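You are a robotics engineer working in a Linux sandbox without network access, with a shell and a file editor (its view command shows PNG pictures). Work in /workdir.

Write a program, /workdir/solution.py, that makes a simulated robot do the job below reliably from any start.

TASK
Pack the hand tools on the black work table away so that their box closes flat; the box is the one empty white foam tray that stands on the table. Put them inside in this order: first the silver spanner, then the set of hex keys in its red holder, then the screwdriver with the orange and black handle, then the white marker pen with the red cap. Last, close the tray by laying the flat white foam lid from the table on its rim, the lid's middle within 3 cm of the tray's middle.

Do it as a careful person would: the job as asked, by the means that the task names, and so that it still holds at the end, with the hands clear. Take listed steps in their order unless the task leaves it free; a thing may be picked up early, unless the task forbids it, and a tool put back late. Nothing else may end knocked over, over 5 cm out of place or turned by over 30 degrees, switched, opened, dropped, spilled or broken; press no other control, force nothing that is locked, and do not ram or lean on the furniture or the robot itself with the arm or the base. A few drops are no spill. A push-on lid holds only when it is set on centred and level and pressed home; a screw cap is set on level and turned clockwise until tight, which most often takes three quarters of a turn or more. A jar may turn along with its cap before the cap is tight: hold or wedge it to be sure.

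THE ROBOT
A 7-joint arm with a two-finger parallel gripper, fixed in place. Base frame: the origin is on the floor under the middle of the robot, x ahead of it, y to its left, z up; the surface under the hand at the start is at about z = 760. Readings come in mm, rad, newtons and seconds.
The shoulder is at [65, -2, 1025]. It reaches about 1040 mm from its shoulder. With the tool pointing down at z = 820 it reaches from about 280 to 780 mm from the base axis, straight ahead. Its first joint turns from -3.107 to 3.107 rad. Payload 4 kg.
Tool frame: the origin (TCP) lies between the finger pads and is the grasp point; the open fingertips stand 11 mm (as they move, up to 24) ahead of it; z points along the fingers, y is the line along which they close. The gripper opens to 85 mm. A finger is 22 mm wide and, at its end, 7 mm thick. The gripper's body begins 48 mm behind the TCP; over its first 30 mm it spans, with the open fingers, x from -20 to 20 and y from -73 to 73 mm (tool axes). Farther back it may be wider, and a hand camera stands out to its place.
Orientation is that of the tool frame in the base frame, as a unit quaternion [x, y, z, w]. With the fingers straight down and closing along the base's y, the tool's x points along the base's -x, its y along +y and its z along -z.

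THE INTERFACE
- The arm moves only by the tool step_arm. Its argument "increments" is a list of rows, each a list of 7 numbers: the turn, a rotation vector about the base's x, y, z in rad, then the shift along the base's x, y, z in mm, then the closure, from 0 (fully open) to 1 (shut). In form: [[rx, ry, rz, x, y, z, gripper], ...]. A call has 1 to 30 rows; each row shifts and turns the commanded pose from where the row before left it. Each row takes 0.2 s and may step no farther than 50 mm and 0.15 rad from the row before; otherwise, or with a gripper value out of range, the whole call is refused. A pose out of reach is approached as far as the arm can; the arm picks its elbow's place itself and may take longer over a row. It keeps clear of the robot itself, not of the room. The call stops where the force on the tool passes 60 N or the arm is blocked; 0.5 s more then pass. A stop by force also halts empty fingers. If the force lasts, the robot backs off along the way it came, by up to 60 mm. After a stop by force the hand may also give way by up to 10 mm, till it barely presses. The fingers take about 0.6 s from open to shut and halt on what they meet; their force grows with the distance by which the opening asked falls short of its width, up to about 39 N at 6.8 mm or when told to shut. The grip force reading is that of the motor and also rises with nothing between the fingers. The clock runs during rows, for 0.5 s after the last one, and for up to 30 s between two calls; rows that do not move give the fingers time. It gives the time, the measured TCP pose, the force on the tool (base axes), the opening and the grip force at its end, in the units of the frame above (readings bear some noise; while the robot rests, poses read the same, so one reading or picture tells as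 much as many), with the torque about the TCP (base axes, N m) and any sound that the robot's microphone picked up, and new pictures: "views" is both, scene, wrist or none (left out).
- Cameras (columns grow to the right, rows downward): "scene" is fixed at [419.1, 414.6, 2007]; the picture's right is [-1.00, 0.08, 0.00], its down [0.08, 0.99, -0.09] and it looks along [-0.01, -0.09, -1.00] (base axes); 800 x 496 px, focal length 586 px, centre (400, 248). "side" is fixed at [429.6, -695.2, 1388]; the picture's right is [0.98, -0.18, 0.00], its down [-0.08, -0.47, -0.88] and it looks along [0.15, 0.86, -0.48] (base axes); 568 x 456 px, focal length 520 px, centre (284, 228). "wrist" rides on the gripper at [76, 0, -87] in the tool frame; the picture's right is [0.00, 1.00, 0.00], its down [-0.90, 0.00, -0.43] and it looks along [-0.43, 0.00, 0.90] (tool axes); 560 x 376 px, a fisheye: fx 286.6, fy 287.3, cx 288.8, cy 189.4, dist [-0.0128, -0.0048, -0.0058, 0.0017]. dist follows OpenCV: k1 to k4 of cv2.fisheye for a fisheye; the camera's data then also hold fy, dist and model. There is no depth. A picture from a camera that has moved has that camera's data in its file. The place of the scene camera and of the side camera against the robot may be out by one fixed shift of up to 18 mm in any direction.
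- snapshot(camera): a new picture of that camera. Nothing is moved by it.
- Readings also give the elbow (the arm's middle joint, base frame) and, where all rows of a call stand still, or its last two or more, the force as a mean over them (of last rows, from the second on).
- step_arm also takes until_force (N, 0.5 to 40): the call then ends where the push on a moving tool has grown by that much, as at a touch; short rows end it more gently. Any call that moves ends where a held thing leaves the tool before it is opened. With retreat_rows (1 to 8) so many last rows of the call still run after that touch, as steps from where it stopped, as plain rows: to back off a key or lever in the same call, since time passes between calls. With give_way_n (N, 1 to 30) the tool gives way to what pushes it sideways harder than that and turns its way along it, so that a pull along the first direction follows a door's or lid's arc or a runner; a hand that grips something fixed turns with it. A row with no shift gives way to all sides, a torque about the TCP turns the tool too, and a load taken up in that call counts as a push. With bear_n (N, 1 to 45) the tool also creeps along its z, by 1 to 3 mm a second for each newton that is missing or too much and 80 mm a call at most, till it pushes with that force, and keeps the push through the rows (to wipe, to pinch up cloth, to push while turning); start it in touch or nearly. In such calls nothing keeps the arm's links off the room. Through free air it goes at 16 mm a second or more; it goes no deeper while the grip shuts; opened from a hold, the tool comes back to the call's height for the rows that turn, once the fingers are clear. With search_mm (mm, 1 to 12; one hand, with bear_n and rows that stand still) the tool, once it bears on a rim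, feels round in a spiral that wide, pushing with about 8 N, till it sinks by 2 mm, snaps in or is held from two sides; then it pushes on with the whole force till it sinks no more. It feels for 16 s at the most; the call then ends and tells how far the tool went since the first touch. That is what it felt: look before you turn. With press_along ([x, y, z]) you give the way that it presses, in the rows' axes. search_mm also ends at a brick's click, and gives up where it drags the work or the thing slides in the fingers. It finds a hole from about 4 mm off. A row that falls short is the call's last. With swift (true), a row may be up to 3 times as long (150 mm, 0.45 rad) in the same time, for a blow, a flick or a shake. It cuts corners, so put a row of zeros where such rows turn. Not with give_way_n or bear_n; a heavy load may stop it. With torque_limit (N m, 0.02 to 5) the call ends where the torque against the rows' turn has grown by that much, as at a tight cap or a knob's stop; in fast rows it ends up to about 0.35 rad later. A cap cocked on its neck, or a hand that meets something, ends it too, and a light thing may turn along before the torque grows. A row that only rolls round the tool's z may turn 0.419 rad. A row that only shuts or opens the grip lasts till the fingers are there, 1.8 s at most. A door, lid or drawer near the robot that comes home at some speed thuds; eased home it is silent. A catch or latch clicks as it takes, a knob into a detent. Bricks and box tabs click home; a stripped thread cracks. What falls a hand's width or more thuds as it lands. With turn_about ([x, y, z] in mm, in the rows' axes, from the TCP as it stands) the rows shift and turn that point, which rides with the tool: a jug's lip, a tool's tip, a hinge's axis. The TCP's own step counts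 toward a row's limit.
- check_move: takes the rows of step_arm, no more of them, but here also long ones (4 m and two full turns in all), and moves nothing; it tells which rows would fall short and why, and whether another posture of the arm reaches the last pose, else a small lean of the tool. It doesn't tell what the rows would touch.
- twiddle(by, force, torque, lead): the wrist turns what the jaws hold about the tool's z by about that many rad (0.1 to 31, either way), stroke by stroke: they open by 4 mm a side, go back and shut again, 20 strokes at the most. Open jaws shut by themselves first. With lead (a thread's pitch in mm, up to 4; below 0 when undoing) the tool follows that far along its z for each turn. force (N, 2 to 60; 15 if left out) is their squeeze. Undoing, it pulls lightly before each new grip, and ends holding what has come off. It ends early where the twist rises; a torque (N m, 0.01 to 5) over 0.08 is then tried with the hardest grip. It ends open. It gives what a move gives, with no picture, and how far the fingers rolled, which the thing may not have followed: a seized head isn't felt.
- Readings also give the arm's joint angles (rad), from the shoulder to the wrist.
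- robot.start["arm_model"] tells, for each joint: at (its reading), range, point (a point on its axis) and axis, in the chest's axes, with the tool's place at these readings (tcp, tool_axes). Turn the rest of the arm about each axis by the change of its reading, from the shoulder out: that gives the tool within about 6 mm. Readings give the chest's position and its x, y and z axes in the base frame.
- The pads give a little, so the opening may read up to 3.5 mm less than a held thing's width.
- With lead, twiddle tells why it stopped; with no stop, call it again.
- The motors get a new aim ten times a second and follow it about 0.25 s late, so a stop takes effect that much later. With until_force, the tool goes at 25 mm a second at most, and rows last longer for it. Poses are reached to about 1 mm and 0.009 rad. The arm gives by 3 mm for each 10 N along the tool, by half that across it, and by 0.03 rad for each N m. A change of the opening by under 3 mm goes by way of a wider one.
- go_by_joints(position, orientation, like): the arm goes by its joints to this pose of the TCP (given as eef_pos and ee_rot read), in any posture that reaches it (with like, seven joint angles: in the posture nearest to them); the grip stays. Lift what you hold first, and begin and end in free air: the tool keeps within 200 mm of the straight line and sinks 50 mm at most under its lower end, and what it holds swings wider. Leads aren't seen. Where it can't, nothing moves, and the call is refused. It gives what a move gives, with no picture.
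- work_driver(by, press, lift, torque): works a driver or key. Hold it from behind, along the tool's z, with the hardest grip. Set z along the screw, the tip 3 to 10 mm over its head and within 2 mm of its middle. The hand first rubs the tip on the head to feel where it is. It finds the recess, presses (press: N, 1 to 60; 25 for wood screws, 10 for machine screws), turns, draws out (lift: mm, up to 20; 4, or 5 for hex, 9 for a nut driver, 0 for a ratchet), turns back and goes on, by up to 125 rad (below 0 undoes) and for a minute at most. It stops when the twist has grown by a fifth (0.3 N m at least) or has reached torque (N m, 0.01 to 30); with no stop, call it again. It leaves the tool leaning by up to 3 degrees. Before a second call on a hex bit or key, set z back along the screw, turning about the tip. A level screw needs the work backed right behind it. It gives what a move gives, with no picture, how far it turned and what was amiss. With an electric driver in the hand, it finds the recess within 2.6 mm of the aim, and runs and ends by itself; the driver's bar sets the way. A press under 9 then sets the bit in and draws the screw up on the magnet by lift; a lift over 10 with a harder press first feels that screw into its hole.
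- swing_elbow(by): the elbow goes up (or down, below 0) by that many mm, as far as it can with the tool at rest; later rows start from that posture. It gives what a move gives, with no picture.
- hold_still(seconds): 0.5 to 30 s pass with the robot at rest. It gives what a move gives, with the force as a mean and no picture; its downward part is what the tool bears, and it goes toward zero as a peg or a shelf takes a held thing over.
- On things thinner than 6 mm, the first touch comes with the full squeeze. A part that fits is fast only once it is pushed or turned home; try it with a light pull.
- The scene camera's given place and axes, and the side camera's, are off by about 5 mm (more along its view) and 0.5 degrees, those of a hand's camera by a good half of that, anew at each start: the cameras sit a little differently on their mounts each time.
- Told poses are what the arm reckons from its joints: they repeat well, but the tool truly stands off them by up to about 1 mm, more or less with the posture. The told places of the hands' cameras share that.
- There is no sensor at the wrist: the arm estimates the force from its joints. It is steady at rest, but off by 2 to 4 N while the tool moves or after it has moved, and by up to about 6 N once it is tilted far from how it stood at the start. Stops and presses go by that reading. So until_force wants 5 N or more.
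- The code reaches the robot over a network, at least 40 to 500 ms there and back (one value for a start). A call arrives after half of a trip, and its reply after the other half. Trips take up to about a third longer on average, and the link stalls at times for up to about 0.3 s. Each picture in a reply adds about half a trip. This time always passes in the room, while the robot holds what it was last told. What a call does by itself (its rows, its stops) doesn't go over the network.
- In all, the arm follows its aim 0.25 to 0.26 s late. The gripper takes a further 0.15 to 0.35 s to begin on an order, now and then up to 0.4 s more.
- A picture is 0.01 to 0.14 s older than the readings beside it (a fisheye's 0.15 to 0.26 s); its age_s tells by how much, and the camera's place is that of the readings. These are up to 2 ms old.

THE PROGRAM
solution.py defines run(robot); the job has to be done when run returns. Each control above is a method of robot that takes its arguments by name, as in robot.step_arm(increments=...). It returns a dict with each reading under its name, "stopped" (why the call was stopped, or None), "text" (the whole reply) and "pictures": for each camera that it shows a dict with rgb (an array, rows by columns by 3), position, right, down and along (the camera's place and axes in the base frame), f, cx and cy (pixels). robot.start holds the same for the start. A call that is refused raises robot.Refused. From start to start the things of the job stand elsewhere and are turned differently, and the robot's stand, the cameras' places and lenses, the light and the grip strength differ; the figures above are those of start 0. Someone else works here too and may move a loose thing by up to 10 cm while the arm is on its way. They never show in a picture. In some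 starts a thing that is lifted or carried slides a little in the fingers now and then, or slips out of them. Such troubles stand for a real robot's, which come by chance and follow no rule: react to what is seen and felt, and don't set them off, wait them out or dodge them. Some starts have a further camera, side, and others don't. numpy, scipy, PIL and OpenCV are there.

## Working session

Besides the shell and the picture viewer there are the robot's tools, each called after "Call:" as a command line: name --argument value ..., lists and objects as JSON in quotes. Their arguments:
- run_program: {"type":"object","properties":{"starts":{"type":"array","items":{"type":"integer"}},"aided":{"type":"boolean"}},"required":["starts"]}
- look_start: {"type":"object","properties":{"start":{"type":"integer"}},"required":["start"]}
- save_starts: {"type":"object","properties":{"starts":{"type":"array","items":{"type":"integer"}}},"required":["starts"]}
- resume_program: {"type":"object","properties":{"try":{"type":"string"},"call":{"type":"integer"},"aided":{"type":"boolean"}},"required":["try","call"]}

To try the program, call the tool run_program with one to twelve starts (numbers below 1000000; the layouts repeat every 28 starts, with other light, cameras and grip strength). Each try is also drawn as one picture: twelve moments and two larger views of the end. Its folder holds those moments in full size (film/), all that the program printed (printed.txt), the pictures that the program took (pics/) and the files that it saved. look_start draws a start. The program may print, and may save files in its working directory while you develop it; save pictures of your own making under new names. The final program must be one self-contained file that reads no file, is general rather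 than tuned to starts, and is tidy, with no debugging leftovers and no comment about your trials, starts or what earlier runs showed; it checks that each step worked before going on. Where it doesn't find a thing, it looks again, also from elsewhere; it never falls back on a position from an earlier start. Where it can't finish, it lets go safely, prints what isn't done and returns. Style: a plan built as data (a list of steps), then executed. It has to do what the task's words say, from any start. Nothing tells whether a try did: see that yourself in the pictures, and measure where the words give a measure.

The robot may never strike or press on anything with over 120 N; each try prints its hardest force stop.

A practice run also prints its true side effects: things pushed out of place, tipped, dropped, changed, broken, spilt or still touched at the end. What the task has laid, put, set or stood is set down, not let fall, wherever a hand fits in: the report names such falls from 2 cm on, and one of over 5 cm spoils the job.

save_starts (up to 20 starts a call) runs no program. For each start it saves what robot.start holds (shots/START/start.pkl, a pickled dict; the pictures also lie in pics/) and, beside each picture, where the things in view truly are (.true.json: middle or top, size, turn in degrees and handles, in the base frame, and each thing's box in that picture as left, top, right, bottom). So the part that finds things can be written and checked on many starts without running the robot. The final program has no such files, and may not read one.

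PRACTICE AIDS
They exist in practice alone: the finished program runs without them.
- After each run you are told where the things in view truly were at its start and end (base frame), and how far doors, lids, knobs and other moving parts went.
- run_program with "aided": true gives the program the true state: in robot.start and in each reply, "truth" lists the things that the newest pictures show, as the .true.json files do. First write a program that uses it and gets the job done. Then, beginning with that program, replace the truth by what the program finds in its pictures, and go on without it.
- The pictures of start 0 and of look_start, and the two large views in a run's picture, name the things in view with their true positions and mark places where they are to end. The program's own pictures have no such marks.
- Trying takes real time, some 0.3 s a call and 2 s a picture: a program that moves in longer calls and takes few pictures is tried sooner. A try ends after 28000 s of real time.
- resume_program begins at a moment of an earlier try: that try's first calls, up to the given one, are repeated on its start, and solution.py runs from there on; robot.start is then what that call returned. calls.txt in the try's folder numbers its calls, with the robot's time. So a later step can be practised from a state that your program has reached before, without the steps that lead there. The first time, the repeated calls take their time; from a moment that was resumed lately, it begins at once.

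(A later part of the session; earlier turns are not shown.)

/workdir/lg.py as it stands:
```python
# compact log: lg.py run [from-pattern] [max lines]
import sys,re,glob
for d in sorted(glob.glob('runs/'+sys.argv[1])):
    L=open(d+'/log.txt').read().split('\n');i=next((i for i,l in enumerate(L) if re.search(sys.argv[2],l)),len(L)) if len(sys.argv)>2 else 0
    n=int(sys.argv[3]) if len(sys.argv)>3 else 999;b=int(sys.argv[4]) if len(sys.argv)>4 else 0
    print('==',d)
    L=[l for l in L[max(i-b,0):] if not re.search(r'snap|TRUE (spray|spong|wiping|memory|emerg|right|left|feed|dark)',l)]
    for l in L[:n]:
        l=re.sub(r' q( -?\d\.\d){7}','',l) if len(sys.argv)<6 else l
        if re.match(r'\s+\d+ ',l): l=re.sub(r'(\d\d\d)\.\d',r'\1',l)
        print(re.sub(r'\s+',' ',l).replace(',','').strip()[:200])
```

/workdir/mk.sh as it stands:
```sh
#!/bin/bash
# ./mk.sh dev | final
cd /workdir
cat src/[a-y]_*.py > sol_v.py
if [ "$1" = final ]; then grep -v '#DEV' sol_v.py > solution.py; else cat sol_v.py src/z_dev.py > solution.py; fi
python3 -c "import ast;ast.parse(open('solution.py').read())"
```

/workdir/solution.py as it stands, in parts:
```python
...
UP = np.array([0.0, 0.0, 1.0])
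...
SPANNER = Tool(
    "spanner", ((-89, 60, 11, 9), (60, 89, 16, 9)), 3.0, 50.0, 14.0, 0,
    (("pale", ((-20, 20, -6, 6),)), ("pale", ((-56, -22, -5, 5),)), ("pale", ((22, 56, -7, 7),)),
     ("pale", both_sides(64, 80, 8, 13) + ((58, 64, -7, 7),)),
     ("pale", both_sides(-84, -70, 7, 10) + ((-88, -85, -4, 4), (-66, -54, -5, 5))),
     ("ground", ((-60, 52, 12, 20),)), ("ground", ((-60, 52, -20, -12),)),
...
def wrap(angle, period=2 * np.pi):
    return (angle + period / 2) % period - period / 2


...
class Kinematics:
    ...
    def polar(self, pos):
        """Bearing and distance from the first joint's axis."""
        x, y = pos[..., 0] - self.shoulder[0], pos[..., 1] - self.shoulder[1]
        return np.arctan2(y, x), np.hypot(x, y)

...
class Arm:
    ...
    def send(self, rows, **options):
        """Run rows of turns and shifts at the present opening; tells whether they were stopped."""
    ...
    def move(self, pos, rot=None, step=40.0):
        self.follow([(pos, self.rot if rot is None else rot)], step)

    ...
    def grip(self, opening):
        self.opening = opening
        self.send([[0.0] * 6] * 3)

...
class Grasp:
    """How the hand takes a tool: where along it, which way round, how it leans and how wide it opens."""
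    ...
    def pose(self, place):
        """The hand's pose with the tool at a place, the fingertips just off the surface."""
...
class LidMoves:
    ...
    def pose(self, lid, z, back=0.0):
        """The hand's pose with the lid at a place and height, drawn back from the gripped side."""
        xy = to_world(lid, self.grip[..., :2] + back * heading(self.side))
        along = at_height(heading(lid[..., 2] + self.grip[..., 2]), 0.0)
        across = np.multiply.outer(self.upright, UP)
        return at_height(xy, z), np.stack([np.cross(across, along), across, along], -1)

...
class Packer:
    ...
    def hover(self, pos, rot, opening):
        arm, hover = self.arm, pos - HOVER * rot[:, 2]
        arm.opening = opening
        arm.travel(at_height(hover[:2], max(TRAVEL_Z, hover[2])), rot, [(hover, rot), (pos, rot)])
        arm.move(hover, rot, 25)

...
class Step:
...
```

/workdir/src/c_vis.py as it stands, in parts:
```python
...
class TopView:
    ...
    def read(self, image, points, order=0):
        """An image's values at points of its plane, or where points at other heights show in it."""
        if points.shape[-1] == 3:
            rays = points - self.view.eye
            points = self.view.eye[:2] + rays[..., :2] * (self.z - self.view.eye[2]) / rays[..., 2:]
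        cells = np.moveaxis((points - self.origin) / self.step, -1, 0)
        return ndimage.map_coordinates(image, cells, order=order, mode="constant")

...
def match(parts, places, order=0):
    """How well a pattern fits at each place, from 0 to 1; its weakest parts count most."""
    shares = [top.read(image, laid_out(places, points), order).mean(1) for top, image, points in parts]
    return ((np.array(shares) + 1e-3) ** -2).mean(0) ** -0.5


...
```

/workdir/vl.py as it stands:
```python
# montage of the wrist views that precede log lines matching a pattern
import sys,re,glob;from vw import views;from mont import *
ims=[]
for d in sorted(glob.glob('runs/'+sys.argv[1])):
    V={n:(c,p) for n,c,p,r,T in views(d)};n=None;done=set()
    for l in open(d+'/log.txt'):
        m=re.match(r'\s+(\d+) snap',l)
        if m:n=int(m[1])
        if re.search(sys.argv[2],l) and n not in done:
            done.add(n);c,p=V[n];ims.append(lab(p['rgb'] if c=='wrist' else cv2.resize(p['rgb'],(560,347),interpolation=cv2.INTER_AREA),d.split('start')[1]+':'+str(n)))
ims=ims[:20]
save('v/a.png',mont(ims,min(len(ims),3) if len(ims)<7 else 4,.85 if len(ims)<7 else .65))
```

```bash
cd /workdir && python3 vl.py '01[89]_*' 'SETBACK the (spanner|hex key set|screwdriver|marker pen) is no longer'; python3 lg.py 019_start25 'STEP put the span' 150 | grep -v "see hex\|see scr\|see mark\|While" | cut -c1-130
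```

```text
== runs/019_start25
STEP put the spanner into the tray
21 step 6 28.4 [40.6 433 944] F [0 1 3] w 85.0 0
22 step 1 29.1 [41.1 433 944] F [-1 1 0] w 85.0 0
see spanner [ 38.1 478.82 4.5 ] 0.94
PLAN spanner 3.0 [180. 10. 0. 20.] 46.0 [568.75 492.53 3.68 781. 0. ]
24 step 4 34.3 [34.2 461 934] F [-1 -1 0] w 46.5 0
25 step 4 35.7 [34.3 459 854] F [-2 2 0] w 45.8 0
26 step 1 36.4 [34.2 459 855] F [-1 1 1] w 45.8 0
see spanner [ 37.6 478.32 4.5 ] 0.92
28 step 2 38.0 [34.9 468 809] F [-1 -1 0] w 46.5 0
29 step 8 uf 40.2 [36.8 472 786] F [-1 0 1] w 45.8 0
30 step 1 41.0 [36.7 471 786] F [0 0 0] w 45.8 0
see spanner [ 36.72 477.45 4.49] 0.82
32 step 3 43.3 [36.7 471 786] F [-1 1 0] w 13.6 23
TRUE spanner [40 479 764 -102 1]
33 step 3 44.5 [34.4 465 821] F [1 1 -3] w 13.6 23
TRUE spanner [38 473 798 -102 1]
34 step 3 46.1 [34.9 465 936] F [0 1 0] w 0.0 19 stopped in row 3: the held thing left the tool; the commanded pose is heard: thud
TRUE spanner [-2 472 763 -116 2]
SETBACK a move was cut short (stopped in row 3: the held thing left the tool; the commanded pose is now the measured one)
36 step 4 47.9 [33.6 397 943] F [0 -1 0] w 85.0 0
37 step 1 48.6 [33.4 397 944] F [-1 -1 1] w 85.0 0
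see spanner [ -1.27 474.04 4.26] 0.78
PLAN spanner 3.0 [180. 10. 0. 20.] 46.0 [568.75 492.53 3.68 781. 0. ]
39 step 6 55.2 [-10.0 457 934] F [-1 0 0] w 46.5 0
40 step 4 56.5 [-9.3 456 856] F [-2 0 1] w 46.5 0
41 step 1 57.3 [-9.3 456 856] F [-1 0 0] w 46.5 0
see spanner [ -1.77 473.54 4.25] 0.56
43 step 2 58.7 [-7.2 463 809] F [-2 1 0] w 46.5 0
44 step 8 uf 60.9 [-4.5 468 786] F [-2 -1 -2] w 46.5 0
45 step 1 61.6 [-4.4 468 786] F [-2 0 -1] w 46.5 0
see spanner [ 38.61 546.17 4.11] 0.52
SETBACK the spanner is no longer where it was
47 step 3 63.2 [-7.4 461 820] F [-3 -1 -2] w 46.5 0
48 step 3 64.4 [-7.8 461 936] F [-1 0 -2] w 46.5 0
50 step 7 66.6 [4.7 428 944] F [-2 2 -2] w 85.0 0
51 step 1 67.4 [4.4 429 943] F [-2 0 -1] w 85.0 0
see spanner [ -1.89 473.42 4.25] 0.8
PLAN spanner 3.0 [180. 10. 0. 20.] 46.0 [568.75 492.53 3.68 781. 0. ]
53 step 7 73.6 [-10.4 456 934] F [0 -2 -1] w 46.5 0
54 step 4 75.0 [-10.6 456 855] F [-1 0 0] w 46.5 0
55 step 1 75.7 [-10.6 456 855] F [0 -1 0] w 46.5 0
see spanner [ -2.02 473.67 4.25] 0.55
57 step 2 77.0 [-7.2 463 809] F [-1 1 1] w 46.5 0
58 step 8 uf 79.2 [-4.0 467 786] F [0 1 1] w 46.5 0
59 step 1 80.0 [-4.3 467 787] F [-1 0 1] w 46.5 0
see spanner [ 37.98 544.79 4.11] 0.51
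SETBACK the spanner is no longer where it was
61 step 3 81.6 [-8.5 462 820] F [0 0 -1] w 46.5 0
62 step 3 82.7 [-7.7 461 935] F [-1 0 -2] w 46.5 0
64 step 7 84.9 [3.6 429 943] F [-2 2 1] w 85.0 0
65 step 1 85.7 [3.4 429 944] F [-2 0 1] w 85.0 0
see spanner [ -1.77 473.17 4.25] 0.8
PLAN spanner 3.0 [180. 10. 0. 20.] 46.0 [568.75 492.53 3.68 781. 0. ]
67 step 7 92.0 [-10.2 455 934] F [-3 0 -1] w 46.5 0
68 step 4 93.5 [-10.0 456 854] F [-2 1 0] w 46.5 0
69 step 1 94.2 [-9.9 456 855] F [-2 1 0] w 46.5 0
see spanner [ -1.89 474.54 4.25] 0.53
71 step 2 95.6 [-7.3 464 809] F [-1 1 0] w 46.5 0
72 step 8 uf 97.7 [-4.4 468 786] F [-1 1 1] w 46.5 0
73 step 1 98.5 [-4.4 468 786] F [-3 0 -1] w 46.5 0
see spanner [ 37.36 545.67 4.13] 0.5
SETBACK the spanner is no longer where it was
75 step 3 100 [-8.0 463 820] F [-1 2 -2] w 46.5 0
76 step 3 101 [-8.0 462 935] F [-2 0 -2] w 46.5 0
78 step 7 103 [3.6 430 944] F [0 1 -1] w 85.0 0
79 step 1 104 [3.6 430 944] F [0 0 -1] w 85.0 0
see spanner [ -1.64 473.29 4.25] 0.82
RAKE [-21.8 479.9 798.59] [ 0. 0. -1.] [-0. 0. 0.] [ 53.94 -10.76 0. ]
81 step 26 110 [-21.4 480 933] F [2 -1 1] w 0.0 17
82 step 3 112 [-21.4 479 868] F [-1 0 1] w 0.0 16
83 step 14 uf 115 [-21.3 480 798] F [-1 0 1] w 0.0 17
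84 step 1 uf 116 [-22.1 480 798] F [0 2 2] w 0.0 17
85 step 7 uf 118 [-21.7 479 784] F [-1 -1 0] w 0.0 16
86 step 12 uf 121 [32.1 468 786] F [-2 -1 -1] w 0.0 17
TRUE spanner [43 458 763 -117 1]
87 step 3 122 [31.9 468 821] F [0 -2 -2] w 0.0 16
88 step 3 123 [32.0 468 935] F [0 1 0] w 0.0 16
89 step 30 130 [449 544 1061] F [-3 2 1] w 85.0 0
90 step 5 131 [531 521 1081] F [-2 1 0] w 85.0 0
91 step 1 132 [531 521 1082] F [-2 0 1] w 85.0 0
foam [566.44 559.33 0.71] 0.87456673 1.0 0.04240017011761665
SETBACK the spanner had to be drawn clear
95 step 17 137 [28.4 422 944] F [-1 1 0] w 85.0 0
96 step 1 137 [28.9 423 944] F [-2 1 2] w 85.0 0
see spanner [ 43.2 458.03 4.24] 0.94
PLAN spanner 3.0 [180. 10. 0. 20.] 46.0 [568.46 492.52 3.68 781. 0. ]
98 step 7 142 [34.0 441 934] F [0 -1 1] w 46.5 0
99 step 4 144 [34.3 440 855] F [-1 0 0] w 46.5 0
100 step 1 144 [34.7 440 855] F [-2 0 2] w 46.5 0
see spanner [ 43.45 457.91 4.24] 0.84
102 step 2 146 [38.9 448 810] F [-1 -2 -1] w 46.5 0
103 step 9 uf 148 [40.5 451 785] F [-2 3 0] w 46.5 0
104 step 1 149 [40.6 451 785] F [-2 2 -1] w 46.5 0
see spanner [ 42.57 457.78 4.24] 0.73
106 step 3 151 [40.5 451 785] F [-1 2 1] w 13.6 24
TRUE spanner [45 457 763 -118 1]
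107 step 3 152 [37.6 446 821] F [-1 0 -4] w 13.6 23
TRUE spanner [42 451 798 -118 1]
108 step 3 153 [37.7 446 934] F [0 -1 -1] w 13.6 22
TRUE spanner [41 450 910 -117 2]
109 step 16 157 [555 496 935] F [-3 1 0] w 0.0 19 heard: thud
TRUE spanner [568 490 795 -150 125]
SETBACK it has slipped out of the fingers
TRUE spanner [570 485 785 -144 179]
111 step 7 159 [469 342 1038] F [0 2 1] w 85.0 0
112 step 1 160 [469 342 1038] F [2 2 -1] w 85.0 0
114 step 3 161 [543 404 1038] F [-2 0 -1] w 85.0 0
115 step 1 162 [543 404 1039] F [-3 0 -2] w 85.0 0
117 step 4 164 [619 470 1037] F [-2 -1 -1] w 85.0 0
118 step 1 164 [619 470 1037] F [-1 2 0] w 85.0 0
see spanner [577.27 486.66 0.62] 0.84
see spanner [569.02 481.78 3.76] 0.9
see spanner [569.77 481.78 3.77] 0.94
RAKE [566.46 472.15 821.23] [ 0.43 -0.3 -0.85] [ 0. -0. 0.] [-5.75 54.7 0. ]
120 step 6 168 [536 493 936] F [1 0 0] w 0.0 18
121 step 3 169 [536 492 879] F [-1 3 -1] w 0.0 19
122 step 14 uf 172 [565 471 822] F [1 3 -2] w 0.0 18
123 step 1 uf 173 [566 472 820] F [-1 2 -2] w 0.0 18
124 step 7 uf 175 [566 472 808] F [0 -1 0] w 0.0 19
125 step 12 uf 178 [561 527 808] F [0 0 -1] w 0.0 19
TRUE spanner [551 521 785 -136 179]
126 step 3 179 [545 537 837] F [0 -1 0] w 0.0 18
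127 step 3 180 [533 517 936] F [3 2 0] w 0.0 19
128 step 7 182 [530 521 1083] F [0 3 -3] w 85.0 0
129 step 1 183 [531 520 1083] F [-1 3 -2] w 85.0 0
foam [566.34 559.36 0.71] 0.88021547 1.0 0.04484447464346886
SETBACK the spanner had to be drawn clear
133 step 6 185 [490 359 1038] F [-1 1 -2] w 85.0 0
134 step 1 186 [490 359 1038] F [0 1 -1] w 85.0 0
136 step 4 188 [573 430 1039] F [-2 1 -1] w 85.0 0
```

View /workdir/v/a.png

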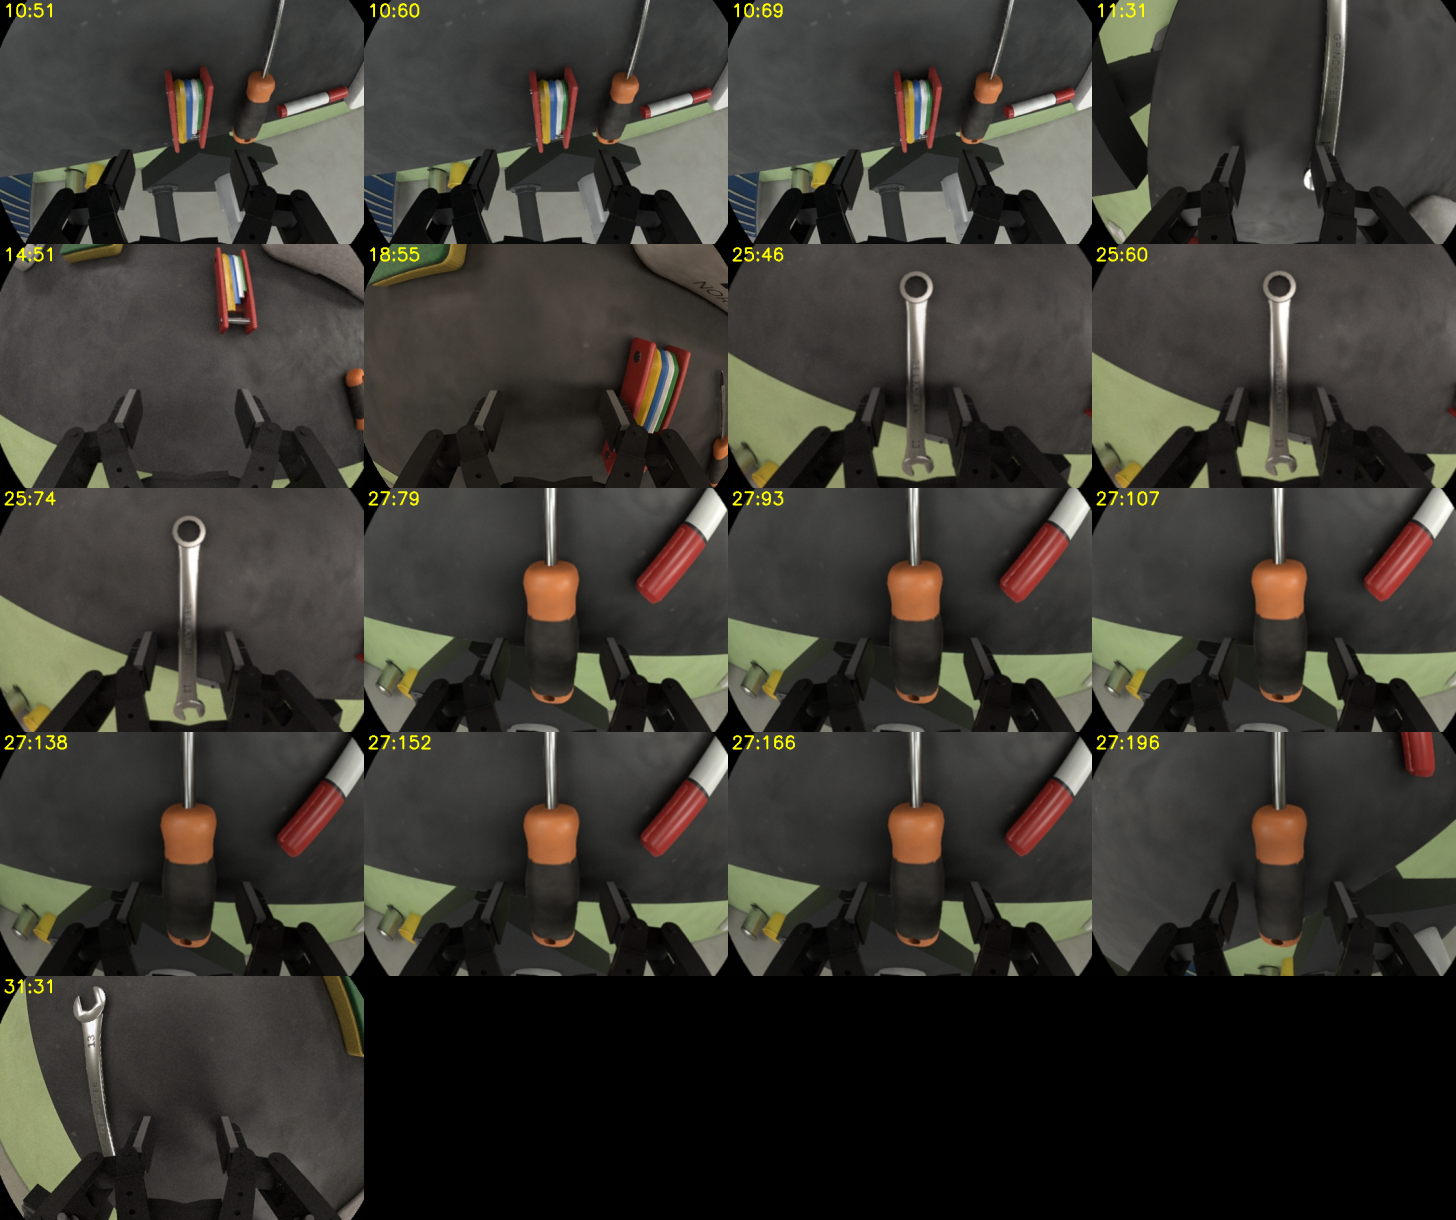

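```bash
cd /workdir && python3 lg.py 019_start25 '^\s+133 ' 42 | grep -v "see hex\|see scr\|see mark\|While" | cut -c1-130;  python3 lg.py 019_start27 'STEP put the scr' 30 | grep  "see scr\|PLAN\|SETB" | cut -c1-130; python3 lg.py 019_start20 'STEP put the spa' 330 | grep  "TRUE span\|see spa\|PLAN\|SETB\|RAKE\|space" | cut -c1-110 | uniq | head -70
```

```text
== runs/019_start25
133 step 6 185 [490 359 1038] F [-1 1 -2] w 85.0 0
134 step 1 186 [490 359 1038] F [0 1 -1] w 85.0 0
136 step 4 188 [573 430 1039] F [-2 1 -1] w 85.0 0
137 step 1 188 [572 429 1039] F [-1 0 1] w 85.0 0
139 step 3 190 [637 487 1033] F [-2 1 1] w 85.0 0
140 step 1 190 [637 486 1033] F [-2 2 0] w 85.0 0
see spanner [550.42 516.78 3.91] 0.88
see spanner [551.54 516.41 3.95] 0.93
see spanner [557.17 521.66 0.77] 0.95
PLAN spanner 3.0 [180. 10. 0. 10.] 46.0 [542.95 522.13 3.85 781. 0. ]
142 step 5 196 [538 502 935] F [-2 -1 1] w 46.5 0
143 step 3 197 [538 503 877] F [-2 0 1] w 46.5 0
144 step 1 198 [538 502 876] F [-2 0 -1] w 46.5 0
see spanner [549.54 518.16 3.92] 0.95
146 step 2 199 [542 511 831] F [-1 -1 0] w 46.5 0
147 step 9 uf 201 [544 512 806] F [-1 0 2] w 46.5 0
148 step 1 202 [544 512 807] F [-1 1 1] w 46.5 0
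see spanner [555.79 524.78 0.73] 0.81
150 step 3 204 [544 512 807] F [0 1 2] w 14.0 22
151 step 3 205 [541 508 841] F [-1 0 -3] w 14.0 23
TRUE spanner [548 517 819 -135 179]
152 step 3 206 [539 508 935] F [0 1 -2] w 14.0 23
TRUE spanner [547 516 912 -135 179]
153 step 3 208 [535 520 934] F [0 0 -1] w 14.0 23
TRUE spanner [546 525 913 -139 170]
155 step 25 uf 213 [535 521 810] F [0 2 0] w 13.6 23
TRUE spanner [545 524 787 -140 170]
156 step 3 215 [535 520 809] F [-1 2 -1] w 28.0 0
TRUE spanner [545 524 785 -140 179]
157 step 3 216 [526 521 843] F [0 2 1] w 28.0 0
158 step 3 217 [526 521 935] F [0 1 0] w 28.0 0
159 step 3 219 [537 525 1016] F [0 1 -1] w 85.0 0
160 step 1 220 [537 525 1016] F [-1 2 -1] w 85.0 0
see spanner [543.97 521.61 3.83] 0.96
STEP put the hex key set into the tray
163 step 13 224 [196 306 944] F [-2 1 -1] w 85.0 0
164 step 1 224 [196 306 944] F [-3 0 0] w 85.0 0
see spanner [365.36 476.54 2.65] 0.58
see screwdriver [284.96 238.1 0.93] 0.98
PLAN screwdriver -50.0 [ 0. -10. 0. -20.] 63.0 [563.99 542.06 8.47 781. 0. ]
see screwdriver [279.58 232.51 0.92] 0.84
see screwdriver [294.27 232.29 0.19] 0.59
SETBACK the screwdriver is no longer where it was
see screwdriver [285.07 238.16 0.93] 0.98
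PLAN screwdriver -50.0 [ 0. -10. 0. -20.] 63.0 [563.99 542.06 8.47 781. 0. ]
see screwdriver [280.07 232.57 0.92] 0.85
see spanner [ 13.44 630.87 0.93] 0.85
PLAN spanner 3.0 [ 0. 20. 0. -20.] 46.0 [673.65 545.31 7.24 781. 0. ]
see spanner [ 16.69 630.37 0.92] 0.87
see spanner [ 17.32 631.37 0.93] 0.82
TRUE spanner [12 627 764 53 1]
TRUE spanner [5 618 796 53 0]
TRUE spanner [6 617 912 53 0]
TRUE spanner [668 543 910 55 19]
TRUE spanner [701 521 785 58 1]
SETBACK it has slipped out of the fingers
see spanner [701.1 516.97 4.17] 0.71
see spanner [700.72 517.72 4.2 ] 0.78
see spanner [701.1 518.09 4.2 ] 0.84
RAKE [670.37 525.26 821.23] [ 0.51 -0.09 -0.85] [ 8.71 -4.91 0. ] [-39.28 38.5 0. ]
SETBACK the spanner had to be drawn clear
see spanner [708.31 531.88 1.05] 0.72
see spanner [716.94 542.38 4.21] 0.75
see spanner [705.69 525.5 1.05] 0.81
RAKE [680.27 530.45 821.9 ] [ 0.58 0.06 -0.81] [ 8.69 -4.96 0. ] [-47.77 27.26 0. ]
TRUE spanner [697 524 785 56 1]
SETBACK the spanner had to be drawn clear
see spanner [700.11 524.24 4.17] 0.79
see spanner [696.74 518.62 4.18] 0.82
see spanner [698.61 519.37 4.2 ] 0.84
SETBACK the hand has no room to get at it
see spanner [700.99 525.12 4.17] 0.8
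see spanner [696.86 519.12 4.19] 0.83
see spanner [694.61 513.49 3.97] 0.81
SETBACK the hand has no room to get at it
see spanner [700.36 524.49 4.17] 0.79
see spanner [697.36 519.24 4.19] 0.82
see spanner [704.49 528.62 0.84] 0.81
SETBACK the hand has no room to get at it
see spanner [700.49 523.87 4.16] 0.79
see spanner [697.86 520.12 4.19] 0.82
see spanner [694.11 513.37 3.96] 0.8
SETBACK the hand has no room to get at it
see spanner [700.24 523.99 4.16] 0.79
see spanner [697.61 519.87 4.19] 0.82
see spanner [704.74 528.49 0.84] 0.81
SETBACK the hand has no room to get at it
see spanner [699.24 523.37 4.16] 0.79
see spanner [697.74 519.99 4.19] 0.82
see spanner [699.24 519.62 4.2 ] 0.83
SETBACK the hand has no room to get at it
see spanner [699.74 523.87 4.17] 0.79
see spanner [697.11 518.99 4.18] 0.82
see spanner [704.61 528.74 0.83] 0.8
SETBACK the hand has no room to get at it
see spanner [703.99 531.12 1.03] 0.79
see spanner [697.24 519.12 4.18] 0.82
see spanner [698.74 519.87 4.2 ] 0.83
RAKE [673.59 524.34 821.23] [ 0.51 -0.09 -0.85] [ 8.73 -4.87 0. ] [-39.47 38.3 0. ]
TRUE spanner [660 560 785 68 1]
SETBACK the spanner had to be drawn clear
see spanner [664.61 564.62 1.18] 0.92
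see spanner [664.98 565.37 1.17] 0.92
see spanner [662.36 558.99 4.31] 0.94
RAKE [674.55 553.21 822.83] [ 0.36 0.22 -0.91] [ 0. -0. 0.] [-50.68 21.37 0. ]
TRUE spanner [620 582 785 58 1]
SETBACK the spanner had to be drawn clear
see spanner [622.89 592.25 1. ] 0.88
see spanner [142.32 702.74 3.18] 0.47
PLAN hex key set 0.0 [ 0. 20. 0. 10.] 68.0 [547.7 633.67 6.37 781. 0. ]
see spanner [622.89 593.38 0.99] 0.83
PLAN screwdriver -50.0 [ 0. 0. 0. 30.] 63.0 [566.03 684.31 5.85 781. 0. ]
see spanner [621.39 591.13 0.98] 0.83
see spanner [648.69 386.69 2.14] 0.6
PLAN marker pen 0.0 [180. 20. 0. 20.] 50.0 [662.42 553.44 4.1 781. 0. ]
see spanner [622.89 593.75 1. ] 0.72
```

```bash
cd /workdir && python3 lg.py 018_start19 'PLAN hex' 62 | grep -v "see hex\|see scr\|see mark\|While" | cut -c1-150
```

```text
== runs/018_start19
PLAN hex key set 0.0 [ 0. 30. 0. 0.] 68.0 [651.62 589.11 6.89 781. 0. ]
49 step 9 95.3 [170 497 935] F [1 0 0] w 68.5 0
50 step 4 97.0 [169 496 845] F [1 0 1] w 68.5 0
51 step 1 98.1 [169 496 846] F [1 1 0] w 68.5 0
53 step 1 100 [182 502 822] F [0 -1 1] w 68.5 0
54 step 15 uf 104 [198 514 785] F [0 0 2] w 68.5 0
55 step 1 105 [198 514 785] F [1 0 2] w 68.5 0
57 step 3 108 [198 514 786] F [0 0 3] w 36.0 29
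58 step 3 110 [185 504 815] F [1 0 -3] w 36.0 30
TRUE hex key set [194 511 778 -143 0]
59 step 3 111 [185 504 935] F [1 0 -2] w 36.0 30
TRUE hex key set [194 512 898 -143 0]
60 step 15 115 [645 585 935] F [1 0 -1] w 36.0 29
TRUE hex key set [654 593 898 -144 0]
62 step 26 uf 122 [646 586 832] F [0 0 1] w 36.0 30 stopped in row 24: the force on the tool changed by as much as was ask
TRUE hex key set [655 593 795 -145 0]
TRUE nozzle spong [401 952 776 0 0]
63 step 3 123 [645 584 933] F [1 0 -2] w 36.0 30
TRUE hex key set [654 592 896 -145 0]
64 step 6 125 [579 525 1080] F [0 -1 -2] w 36.0 30
TRUE hex key set [584 530 1042 -134 7]
65 step 1 126 [579 525 1079] F [0 -1 -1] w 36.0 29
foam [626.87 572.86 1.65] 0.8218243 0.990909090909091 0.04126305878162384
68 step 6 131 [645 585 937] F [0 0 0] w 36.0 30
TRUE hex key set [654 592 899 -144 0]
TRUE hex key set [654 592 897 -144 0]
70 step 26 uf 137 [645 585 832] F [1 0 1] w 36.0 29 stopped in row 23: the force on the tool changed by as much as was ask
TRUE hex key set [654 592 795 -145 0]
71 step 3 140 [645 585 935] F [1 0 -2] w 36.0 30
TRUE hex key set [654 592 899 -145 0]
72 step 6 142 [580 524 1078] F [1 -1 0] w 36.0 30
TRUE hex key set [584 530 1040 -134 7]
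73 step 1 143 [579 524 1077] F [1 0 -1] w 36.0 30
foam [626.62 573.2 1.65] 0.82037836 0.9908256880733946 0.041437868028879166
76 step 6 148 [645 586 935] F [1 0 -1] w 36.0 30
TRUE hex key set [654 593 898 -145 0]
78 step 26 uf 155 [646 586 832] F [1 1 1] w 36.0 30 stopped in row 24: the force on the tool changed by as much as was ask
TRUE hex key set [655 594 795 -145 0]
79 step 3 156 [644 585 931] F [1 0 -3] w 36.0 30
TRUE hex key set [653 592 894 -145 1]
80 step 1 157 [645 585 937] F [1 0 -2] w 36.0 30
TRUE hex key set [654 593 900 -145 0]
81 step 6 160 [579 525 1079] F [1 -1 -2] w 36.0 30
TRUE hex key set [583 530 1041 -134 7]
82 step 1 161 [579 525 1079] F [0 -1 -2] w 36.0 30
foam [626.55 572.96 1.65] 0.8192278 0.9908256880733946 0.04179347679018974
85 step 6 166 [645 585 934] F [0 -1 -1] w 36.0 30
TRUE hex key set [654 592 897 -145 0]
87 step 26 uf 173 [645 584 832] F [1 2 1] w 36.0 30 stopped in row 24: the force on the tool changed by as much as was ask
TRUE hex key set [654 592 795 -144 0]
88 step 3 175 [645 584 936] F [1 0 -2] w 36.0 31
TRUE hex key set [654 591 899 -144 1]
89 step 6 178 [578 525 1077] F [0 -1 -1] w 36.0 30
TRUE hex key set [583 530 1039 -134 7]
90 step 1 179 [578 525 1077] F [0 -1 -1] w 36.0 30
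foam [626.6 572.88 1.65] 0.81934637 0.9908256880733946 0.04105156660079956
SETBACK there is no room for it in the tray
93 step 13 185 [203 517 934] F [2 0 -2] w 36.0 30
TRUE hex key set [212 524 897 -143 1]
```

```bash
cd /workdir && python3 lg.py 019_start25 'STEP put the hex' 130 | grep  "TRUE hex\|PLAN\|SETB\|RAKE\|space\|w 3[0-9]\.\|w 0\." | cut -c1-130 | head -50; python3 lg.py 019_start20 'STEP put the spa' 40 | grep -v see | sed -n 9,24p; cat sl.py
```

```text
PLAN hex key set 0.0 [180. 30. 0. -20.] 68.0 [613.12 633.81 3.68 781. 0. ]
174 step 3 241 [217 342 785] F [0 -2 1] w 36.0 23
175 step 3 242 [231 334 816] F [-2 -1 -4] w 36.0 23
TRUE hex key set [226 337 805 152 0]
176 step 3 243 [232 334 934] F [-1 -1 -2] w 36.0 23
TRUE hex key set [227 337 923 152 0]
177 step 25 245 [345 452 934] F [0 -2 -2] w 0.0 19 stopped in row 11: the held thing left the tool; the commanded pose is heard: t
TRUE hex key set [282 403 774 124 0]
SETBACK a move was cut short (stopped in row 11: the held thing left the tool; the commanded pose is now the measured one)
PLAN hex key set 0.0 [180. 30. 0. -20.] 68.0 [613.12 633.81 3.68 781. 0. ]
196 step 3 270 [285 399 785] F [0 -1 -1] w 36.0 23
197 step 3 271 [295 384 816] F [-3 0 -3] w 36.0 23
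TRUE hex key set [293 389 804 124 0]
198 step 3 272 [294 384 935] F [-1 1 -1] w 0.0 18
TRUE hex key set [269 464 783 -174 39]
SETBACK it has slipped out of the fingers
TRUE hex key set [267 474 775 -173 1]
TRUE hex key set [265 477 774 -171 0]
PLAN hex key set 0.0 [ 0. 30. 0. 20.] 68.0 [613.12 633.81 6.82 781. 0. ]
211 step 3 292 [260 475 786] F [0 0 0] w 36.0 23
212 step 3 293 [242 472 816] F [1 2 -4] w 36.0 23
TRUE hex key set [248 474 803 -170 0]
213 step 3 294 [242 472 934] F [0 2 -3] w 36.0 22
TRUE hex key set [248 473 922 -170 0]
214 step 12 298 [606 622 935] F [0 -2 -3] w 36.0 23
TRUE hex key set [608 628 923 -149 20]
216 step 24 uf 304 [606 622 814] F [-2 1 -1] w 36.0 22
TRUE hex key set [609 628 803 -149 20]
TRUE hex key set [607 631 795 -150 0]
PLAN screwdriver -50.0 [180. 30. 10. 30.] 63.0 [621.46 538.16 3.85 781. 0. ]
235 step 3 329 [397 234 789] F [1 1 0] w 34.3 23
236 step 3 331 [380 242 819] F [2 0 -4] w 34.3 22
237 step 3 332 [380 241 934] F [0 0 0] w 34.3 23
238 step 13 335 [641 571 936] F [-1 1 -2] w 33.9 23
240 step 24 uf 341 [641 571 818] F [-1 2 1] w 33.9 23
PLAN marker pen 0.0 [ 0. 0. 0. 20.] 50.0 [479.36 553.19 6.82 781. 0. ]
28 step 2 43.8 [9.3 620 809] F [1 2 0] w 46.4 0
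29 step 8 uf 46.2 [13.0 625 787] F [0 1 1] w 46.1 0
30 step 1 47.1 [13.2 625 787] F [0 2 0] w 46.1 0
32 step 3 50.1 [13.2 625 787] F [2 1 1] w 13.6 42
TRUE spanner [12 627 764 53 1]
33 step 3 51.5 [6.2 616 819] F [0 0 -1] w 13.6 43
TRUE spanner [5 618 796 53 0]
34 step 3 52.8 [6.6 616 935] F [0 1 -3] w 13.6 42
TRUE spanner [6 617 912 53 0]
35 step 20 57.9 [660 545 934] F [0 4 -2] w 13.3 43
TRUE spanner [668 543 910 55 19]
37 step 25 uf 61.4 [660 546 892] F [0 3 -1] w 0.0 34 stopped in row 12: the held thing left the tool; the commanded pose is heard: thud
TRUE spanner [701 521 785 58 1]
SETBACK it has slipped out of the fingers
While trying to put the spanner into the tray: it has slipped out of the fingers
39 step 2 63.1 [660 545 931] F [0 3 -2] w 0.0 34
# held-thing offsets from logs
import sys,re,glob,numpy as np
for d in sorted(glob.glob('runs/'+sys.argv[1])):
    try:L=open(d+'/log.txt').read().split('\n')
    except: continue
    print('==',d);cur=None;out=[];pos=None;w=None
    for l in L:
        m=re.match(r'PLAN (\w+).*?\[(.*?)\]',l)
        if m:
            if out:print(' '.join(out))
            cur=m[1][:3];out=[cur,re.sub(r'\s+',' ',m[2])+'|']
        m=re.match(r'\s+(\d+) (step|go_b) .*?([\d.]+) \[(.*?)\] F.*w ([\d.]+) (\d+)',l)
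        if m: pos=np.array(eval(m[4]));w=float(m[5]);g=int(m[6]);t=m[3]
        m=re.match(r'\s+TRUE (\w+).*\[(.*)\]',l)
        if m and cur and m[1][:3]==cur and g>5:
            p=np.array(eval(m[2]));out.append('LOST@%s'%t if w<3 else '%.0f/%.1f'%(np.linalg.norm(p[:3]+.5-pos),w))
    print(' '.join(out))
```

```bash
cd /workdir && ls runs/019_start25; sed -n 106,112p runs/019_start25/calls.txt | cut -c1-250; python3 - <<'E'
import re,glob,numpy as np
# natural losses: time since grip, per tool; and exposure
rows=[];expo={}
for d in sorted(glob.glob('runs/0*_start*')):
    try:L=open(d+'/log.txt').read()
    except: continue
    if 'REST' in L or 'dropped' in L: continue
    cur=None;t0=None
    for l in L.split('\n'):
        m=re.match(r'PLAN (\w+).*?\[(.*?)\]',l)
        if m: cur=m[1][:3];pl=re.sub(r'\s+',' ',m[2]);t0=None
        if l.startswith(('LIDPLAN','RAKE')):cur=None
        m=re.match(r'\s+(\d+) (step|go_b) .*?([\d.]+) \[(.*?)\] F.*w ([\d.]+) (\d+)',l)
        if m and cur:
            t=float(m[3]);w=float(m[5]);g=int(m[6]);z=eval(m[4])[2]
            if t0 is None and g>8 and w>5:t0=t;g0=g
            elif t0 is not None and w<3: rows.append((d[5:],cur,pl,round(t-t0,1),z,g0,'left' in l));cur=None
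            elif t0 is not None and g<3: expo.setdefault(cur,[]).append(t-t0);cur=None
for r in rows:print(*r)
print({k:(len(v),np.median(v)) for k,v in expo.items()})
E
```

```text
calls.txt
film
film.png
log.txt
pics
printed.txt
solution.py
views.pkl
106 151.5 s step_arm
107 152.6 s step_arm
108 153.8 s step_arm
109 157.6 s step_arm
110 157.7 s snapshot
111 159.8 s step_arm
112 160.6 s step_arm
014_start1 spa 180. 20. 0. -20. 8.1 883.1 40 True
014_start15 spa 180. 20. 0. -20. 3.2 934.7 23 False
014_start15 spa 180. 40. 0. 0. 5.8 934.7 23 True
014_start15 scr  0. 0. 0. -30. 3.8 935.5 23 True
014_start7 spa 180. 10. 0. 20. 2.5 935.3 39 False
014_start7 spa 180. 10. 0. 20. 4.1 935.2 39 True
018_start1 hex  0. 20. 0. 0. 1.2 818.9 40 False
018_start1 scr  0. 0. 0. -30. 3.1 934.6 40 True
018_start13 spa 180. 10. 0. -20. 1.5 820.5 39 False
018_start13 hex  0. 20. 0. -10. 2.5 818.4 38 True
018_start6 hex  0. 10. 0. 20. 3.4 936.3 37 True
019_start20 spa  0. 20. 0. -20. 11.3 892.5 42 True
019_start21 scr  0. 0. 0. -30. 3.4 935.7 43 True
019_start25 spa 180. 10. 0. 20. 2.8 936.2 23 True
019_start25 spa 180. 10. 0. 20. 6.1 935.5 24 False
019_start25 hex 180. 30. 0. -20. 4.9 934.5 23 True
019_start25 hex 180. 30. 0. -20. 2.5 935.3 23 False
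{'spa': (32, np.float64(14.650000000000002)), 'hex': (34, np.float64(14.0)), 'scr': (32, np.float64(15.000000000000007)), 'mar': (32, np.float64(14.049999999999997))}
```

```bash
cd /workdir && python3 sl.py '01[489]_*' | python3 -c "
import sys,re
for l in sys.stdin:
    if l.startswith('=='):d=l.strip()[8:];continue
    v=[float(x) for x in re.findall(r' (\d+)/',l)]
    if v and max(v)-min(v)>2.5:print(d,l.strip()[:150])
"
```

```text
014_start15 mar 180. 30. 0. -20.| 25/16.8 25/16.8 24/16.8 27/16.8 26/16.8
014_start5 hex  0. 40. 0. 0.| 13/36.0 14/36.0 18/36.0 17/36.0
018_start10 hex  0. 40. -20. 10.| 22/40.8 25/38.0 25/38.0 25/38.0 26/38.0 25/38.0 25/38.0 25/38.0 23/36.0
018_start14 hex  0. 30. 0. 0.| 13/36.0 12/36.0 16/36.0 16/36.0
018_start18 spa 180. 10. 0. 20.| 23/13.5 25/13.5 25/13.5 26/13.5
018_start19 hex  0. 30. 0. 0.| 39/36.0 38/36.0 38/36.0 39/36.0 39/36.0 38/36.0 39/36.0 41/36.0 39/36.0 38/36.0 38/36.0 39/36.0 39/36.0 39/36.0 39/36.0 38/36.0 39/
018_start9 spa  0. 10. 0. 10.| 22/13.4 22/13.4 22/13.4 25/13.1 24/13.1
018_start9 hex 180. 10. 0. -20.| 12/35.8 12/35.8 15/35.8 16/35.8
```

```bash
cd /workdir && cat > sl2.py <<'E'
import sys,re,glob,numpy as np
for d in sorted(glob.glob('runs/'+sys.argv[1])):
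    try:L=open(d+'/log.txt').read().split('\n')
    except: continue
    cur=None;out=[];g=0
    for l in L:
        m=re.match(r'PLAN (\w+).*?\[(.*?)\]',l)
        if m: cur=m[1][:3];out+=['|'+cur[:2]+m[2].split()[1][:-1]]
        m=re.match(r'\s+(\d+) (step|go_b) .*?([\d.]+) \[(.*?)\] F.*w ([\d.]+) (\d+)',l)
        if m: pos=np.array(eval(m[4]));w=float(m[5]);g=int(m[6]);t=m[3]
        m=re.match(r'\s+TRUE (\w+).*\[(.*)\]',l)
        if m and cur and m[1][:3]==cur and g>5:
            p=np.array(eval(m[2]));e=p[:3]-pos;a=np.radians(p[3])
            if w<3: out.append('X');cur=None
            else: out.append('%.0f,%.0f'%(e[0]*np.cos(a)+e[1]*np.sin(a),-e[2]))
    print(d[5:].replace('_start',':'),' '.join(out)[:210])
E
python3 sl2.py '01[489]_*'
```

```text
014:1 |sp20 -7,26 -7,26 -7,26 -7,25 X
014:10 |sp10 -10,23 -9,24 -9,23 -10,23 -9,25 -9,23 |he40 -13,16 -13,16 -13,16 -14,16
014:15 |sp20 -18,25 X |sp40 -5,24 -5,24 X |sp20 -1,24 -1,25 -0,24 -1,23 |he40 X |he40 -10,13 -10,13 -10,12 -10,12 |sc0 |sc0 |ma30 -15,20 -14,20 -15,20 -15,21 -15,20
014:2 |sp20 |sp20 5,24 5,24 4,24 5,23 |he20 4,13 5,13 5,11 6,11 |sc10 |ma30 -8,19 -8,19 -8,19 -8,18
014:4 |sp10 -0,24 -1,23 -0,24 -1,24 -1,24 |he10 8,17 7,17 8,17 7,16 7,16 |sc0 |ma20 7,23 6,23 7,23 7,24 7,24
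014:5 |sp20 2,24 1,25 2,22 2,22 |he40 2,14 2,14 3,18 2,17 |sc30 |ma10 2,18 1,19 1,18 2,18 1,19 1,18 0,18
014:7 |sp10 -5,25 X |sp10 -4,24 -3,24 X |sp10 -6,24 -5,25 -5,23 -5,22 |he40 -4,13 -4,13 -4,12 -4,13 3,13 -4,12 -4,12 |sc40 |ma10 1,18 2,17 2,18 2,17 2,18
014:8 |sp20 7,24 7,24 7,23 8,23 |he20 6,13 6,13 6,12 6,13 |sc0 |ma10 5,18 5,18 5,17 5,17 5,17
018:1 |sp20 -7,24 -7,23 -7,22 -7,22 |he20 X |he20 -2,12 -2,12 -3,12 -2,12 -2,12 |sc0 |sc0 |ma20 -5,18 -4,18 -5,17 -5,17 -5,17
018:10 |sp10 -9,23 -8,23 -8,24 -8,22 -8,23 |he-30 |he-30 |he-30 X |he40 -7,21 -6,23 -6,23 -7,24 -7,24 -8,24 1,26 -7,24 -7,22 |sc10 |ma20 10,19 10,18 10,18 10,16 9,17
018:11 |sp0 |sp0 -6,22 -6,20 -6,20 -6,21 |he0 2,10 3,11 2,10 2,10 2,10 |sc10 |ma0 -4,16 -4,16 -4,16 -3,16 -4,16
018:12 |sp10 -8,23 -8,24 -8,22 -7,21 |he10 -5,11 -4,11 -4,11 -4,11 -5,11 |sc0 |ma10 -3,17 -4,18 -4,17 -4,17 -4,16
018:13 |sp10 X |sp10 -7,23 -7,22 -8,22 -7,22 |he20 X |he20 -4,12 -4,12 -4,13 -4,12 |sc20 |ma10 -3,18 -4,17 -4,19 -2,17 -2,18
018:14 |sp10 1,22 1,22 1,22 1,21 |he30 |he30 -5,12 -5,11 -5,16 -5,16 |sc10 |ma10 -6,17 -6,17 -6,18 -6,17 -6,17
018:16 |sp10 1,22 2,22 3,20 2,21 |he10 -4,12 -3,12 -4,11 -3,10 |sc0 |ma0 4,16 4,16 4,16 4,15 4,15
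018:17 |sp0 -15,20 -15,21 -15,20 -16,20 |he10 -2,11 -2,11 -2,10 -3,11 |sc0 |ma10 -2,17 -2,17 -2,17 -3,16 -2,16
018:18 |sp10 -7,23 -4,25 -4,23 -4,24 |he10 |he10 -4,11 -4,12 -4,11 -4,11 |sc0 |ma10 4,17 3,17 3,18 2,18 3,18
018:19 |sp10 -6,22 -7,23 -6,22 -4,25 -3,24 |he30 -11,38 -11,37 -11,37 -11,37 -11,38 -6,38 -11,38 -11,40 -11,37 -11,37 -7,38 -11,38 -11,37 -11,38 -11,38 -6,38 -11,37 -11,37 -11,37 -6,38 -11,38 -11,39 |he30 -4,12 -5,13 
018:6 |sp10 -11,23 -11,23 -10,22 -11,22 |he10 -8,11 X |he10 8,11 7,11 8,10 8,10 |sc10 |ma10 -7,17 -7,17 -7,16 -7,18 -6,18
018:9 |sp10 1,22 1,22 0,23 2,25 3,24 |he10 -4,11 -4,11 -5,14 -5,15 |sc-10 |ma0 -3,18 -3,18 -3,18 -3,17 -3,17
019:20 |sp20 0,23 1,23 0,23 2,25 X |he20 2,12 3,11 1,12 2,12 1,12 |sc0 |ma20 -4,18 -4,18 -3,18 -3,17 -3,18
019:21 |sp10 -8,23 -8,23 -5,26 -5,24 -5,24 |he20 4,12 5,11 4,11 4,12 4,12 |sc0 |sc0 |ma10 -5,17 -5,17 -4,18 -5,17 -5,18
019:22 |sp10 -8,23 -8,23 -8,22 -8,22 |he30 -7,14 -7,14 -7,14 -7,14 -7,14 |sc10 |ma10 -5,19 -4,19 -5,19 -4,18 -5,18
019:23 |sp0 -3,20 -3,20 -1,22 -2,21 -2,20 |he10 -3,12 -4,12 -3,12 -3,11 -4,11 |sc-10 |ma10 -4,17 -4,17 -4,17 -4,15 -4,15
019:24 |sp10 0,22 0,23 1,22 0,22 |he40 8,11 7,11 8,12 8,11 |sc40 |ma20 -9,18 -8,18 -9,17 -7,18 -8,18
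019:25 |sp10 -8,22 -8,23 X |sp10 |sp10 |sp10 X |sp10 -7,23 -6,23 -5,25 X |sp10 -11,23 -10,23 -11,22 -9,24 |he30 6,12 6,12 X |he30 5,12 X |he30 -6,13 -5,13 -5,12 -6,12 |sc30 |ma0 2,16 2,16 2,16 2,16 2,17
019:26 |sp10 -12,23 -12,23 -12,24 -12,22 -11,23 |he10 8,12 8,12 8,12 8,12 8,12 |sc0 |ma10 9,18 9,17 8,17 9,16 8,17
019:27 |sp0 -5,21 -6,20 -6,20 -6,20 -5,20 |he10 -6,12 -6,12 -6,11 -6,11 -6,11 |sc-10 |sc-10 |sc-10 |sc-10 |sc-10 |sc-10 |sc-10 |sc0 |ma0 -4,16 -5,16 -5,16 -4,16 -5,16
019:28 |sp0 -2,21 -3,21 -5,19 -5,19 |he-10 -0,12 -1,13 -1,12 -2,11 |sc20 |ma10 2,17 3,17 3,17 3,17 2,16
019:31 |sp10 |sp10 -0,22 -1,22 -1,22 -1,21 -2,21 |he10 4,12 5,12 5,12 4,12 |sc30 |ma40 -11,17 -11,16 -10,16 -11,17 -10,17
```

```bash
cd /workdir && cat > z_depth.py <<'E'
def make_plan(arm,bench,scout,packer,closer):
    def exp():
        global TIP_GAP
        T=lambda:arm.robot.T['spanner']
        for pitch,gap in [(0,-1.5),(0,3),(0,4),(0,5),(0,6),(10,-1.5),(10,2),(10,3),(10,4),(10,5),(20,2),(20,3),(20,4)]:
            TIP_GAP=gap
            t=T();place=np.array([t[0],t[1],np.radians(t[3]),760,0])
            flip=0 if abs(wrap(place[2]-arm.model.polar(place)[0]))<1.57 else np.pi
            g=Grasp(SPANNER,3,flip,np.radians(pitch),0,40.)
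            pos,rot=g.pose(place);arm.opening=40.
            if arm.pos[2]>900: packer.hover(pos,rot,40.)
            arm.move(pos+20*UP,rot);arm.move(pos,rot,5);arm.move(pos,rot,5);arm.grip(0);z0=arm.pos[2];w0=arm.width;f=arm.reading['wrist_force'][2]
            arm.send([[0,0,0,0,0,8]]*2);o=[]
            for i in range(4):
                o.append((round(arm.pos[2]-[x for x in arm.reading['truth'] if x['name']=='spanner'][0]['centre'][2],1),arm.width))
                arm.send([[0,0,0,25,0,0]]*2+[[0]*6]*3+[[0,0,0,-25,0,0]]*2+[[0]*6]*3)
            print('EXP',pitch,gap,round(pos[2],1),z0,f,w0,o)
            arm.move(pos+2*UP,rot,5);arm.grip(40.);arm.move(pos+25*UP,rot)
    return [Step('exp',exp,lambda:True,1)]
E
./mk.sh; cat z_depth.py >> solution.py
```

```text
(no output)
```

Call:
run_program --starts '[28]' --aided true

```text
start 28: the program ran to its end; ended at 300 s after 158 calls; force stops 0; side effects: none; picture: runs/020_start28/film.png
truly, at the start (base frame, mm): spanner middle [138.0, 565.0, 764.0], turned -134.0 degrees; tray near top [530.0, 573.0, 781.0], turned -45.0 degrees; hex key set middle [257.0, 354.0, 774.0], turned -151.0 degrees; cross screwdriver middle [430.0, 311.0, 775.0], turned -118.0 degrees; marker pen middle [558.0, 205.0, 769.0], turned -30.0 degrees; foam lid middle [700.0, -52.0, 773.0], turned -45.0 degrees; rim of the white tray top [530.0, 573.0, 870.0], turned -44.0 degrees; white tray middle [530.0, 573.0, 815.0], turned -45.0 degrees
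truly, at the end (base frame, mm): spanner middle [130.0, 573.0, 764.0], turned -138.0 degrees; tray near top [530.0, 573.0, 781.0], turned -45.0 degrees; hex key set middle [257.0, 354.0, 774.0], turned -151.0 degrees; cross screwdriver middle [430.0, 311.0, 775.0], turned -118.0 degrees; marker pen middle [558.0, 205.0, 769.0], turned -30.0 degrees; foam lid middle [700.0, -52.0, 773.0], turned -45.0 degrees; rim of the white tray top [530.0, 573.0, 870.0], turned -44.0 degrees; sponge middle [180.0, 746.0, 776.0]; spray bottle middle [77.0, 884.0, 895.0], turned -135.0 degrees; wiping cloth middle [300.0, 849.0, 761.0], its own corners [[171.0, 853.0, 761.0], [293.0, 723.0, 761.0], [423.0, 844.0, 761.0], [302.0, 973.0, 761.0]], 100% lying open; spray bottle trigger middle [103.0, 910.0, 985.0], turned to -0.0 degrees (shut 0.0, open 20.0); white tray middle [530.0, 573.0, 815.0], turned -45.0 degrees
truly, parts that move: spray bottle trigger turns from 0 (shut) to 20 (open) degrees: -0 at the start, -0 to -0 on the way, -0 at the end
```

```bash
cd /workdir && grep "EXP\|SETB\|Error" runs/020_start28/log.txt | sed 's/np.float64//g'; cat runs/020_start28/printed.txt | tail -5
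```

```text
EXP 0 -1.5 782.6 785.2 6.0 13.5 [((21.4), 13.5), ((20.9), 13.5), ((21.6), 13.5), ((21.5), 13.5)]
EXP 0 3 787.1 786.3 1.0 13.5 [((22.1), 13.5), ((22.6), 13.5), ((22.1), 13.5), ((22.1), 13.5)]
EXP 0 4 788.1 789.9 2.7 0.0 [((40.5), 0.0), ((40.2), 0.0), ((39.9), 0.0), ((39.8), 0.0)]
EXP 0 5 789.1 790.1 2.8 0.0 [((40.9), 0.0), ((40.9), 0.0), ((40.9), 0.0), ((41.1), 0.0)]
EXP 0 6 790.1 790.3 -0.4 0.0 [((42.5), 0.0), ((42.3), 0.0), ((42.7), 0.0), ((42.7), 0.0)]
EXP 10 -1.5 784.1 786.2 7.4 13.5 [((22.5), 13.5), ((22.0), 13.5), ((22.8), 13.5), ((22.7), 13.5)]
EXP 10 2 787.6 787.7 0.7 13.5 [((24.0), 13.5), ((24.1), 13.5), ((24.4), 13.5), ((24.1), 13.5)]
EXP 10 3 788.6 789.7 -0.3 13.2 [((25.6), 13.2), ((26.3), 13.2), ((26.0), 13.2), ((26.1), 13.2)]
EXP 10 4 789.6 791.3 0.9 0.0 [((34.2), 0.0), ((34.1), 0.0), ((33.6), 0.0), ((33.5), 0.0)]
EXP 10 5 790.6 791.4 2.0 0.0 [((33.2), 0.0), ((33.6), 0.0), ((33.2), 0.0), ((33.6), 0.0)]
EXP 20 2 788.4 788.8 0.6 13.9 [((25.1), 13.9), ((24.8), 13.9), ((24.5), 13.9), ((24.7), 13.9)]
EXP 20 3 789.4 789.9 -0.6 13.9 [((26.2), 13.9), ((26.2), 13.9), ((26.1), 13.9), ((26.2), 13.9)]
EXP 20 4 790.4 792.4 -0.9 0.0 [((44.8), 0.0), ((44.3), 0.0), ((44.7), 0.0), ((44.0), 0.0)]
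```

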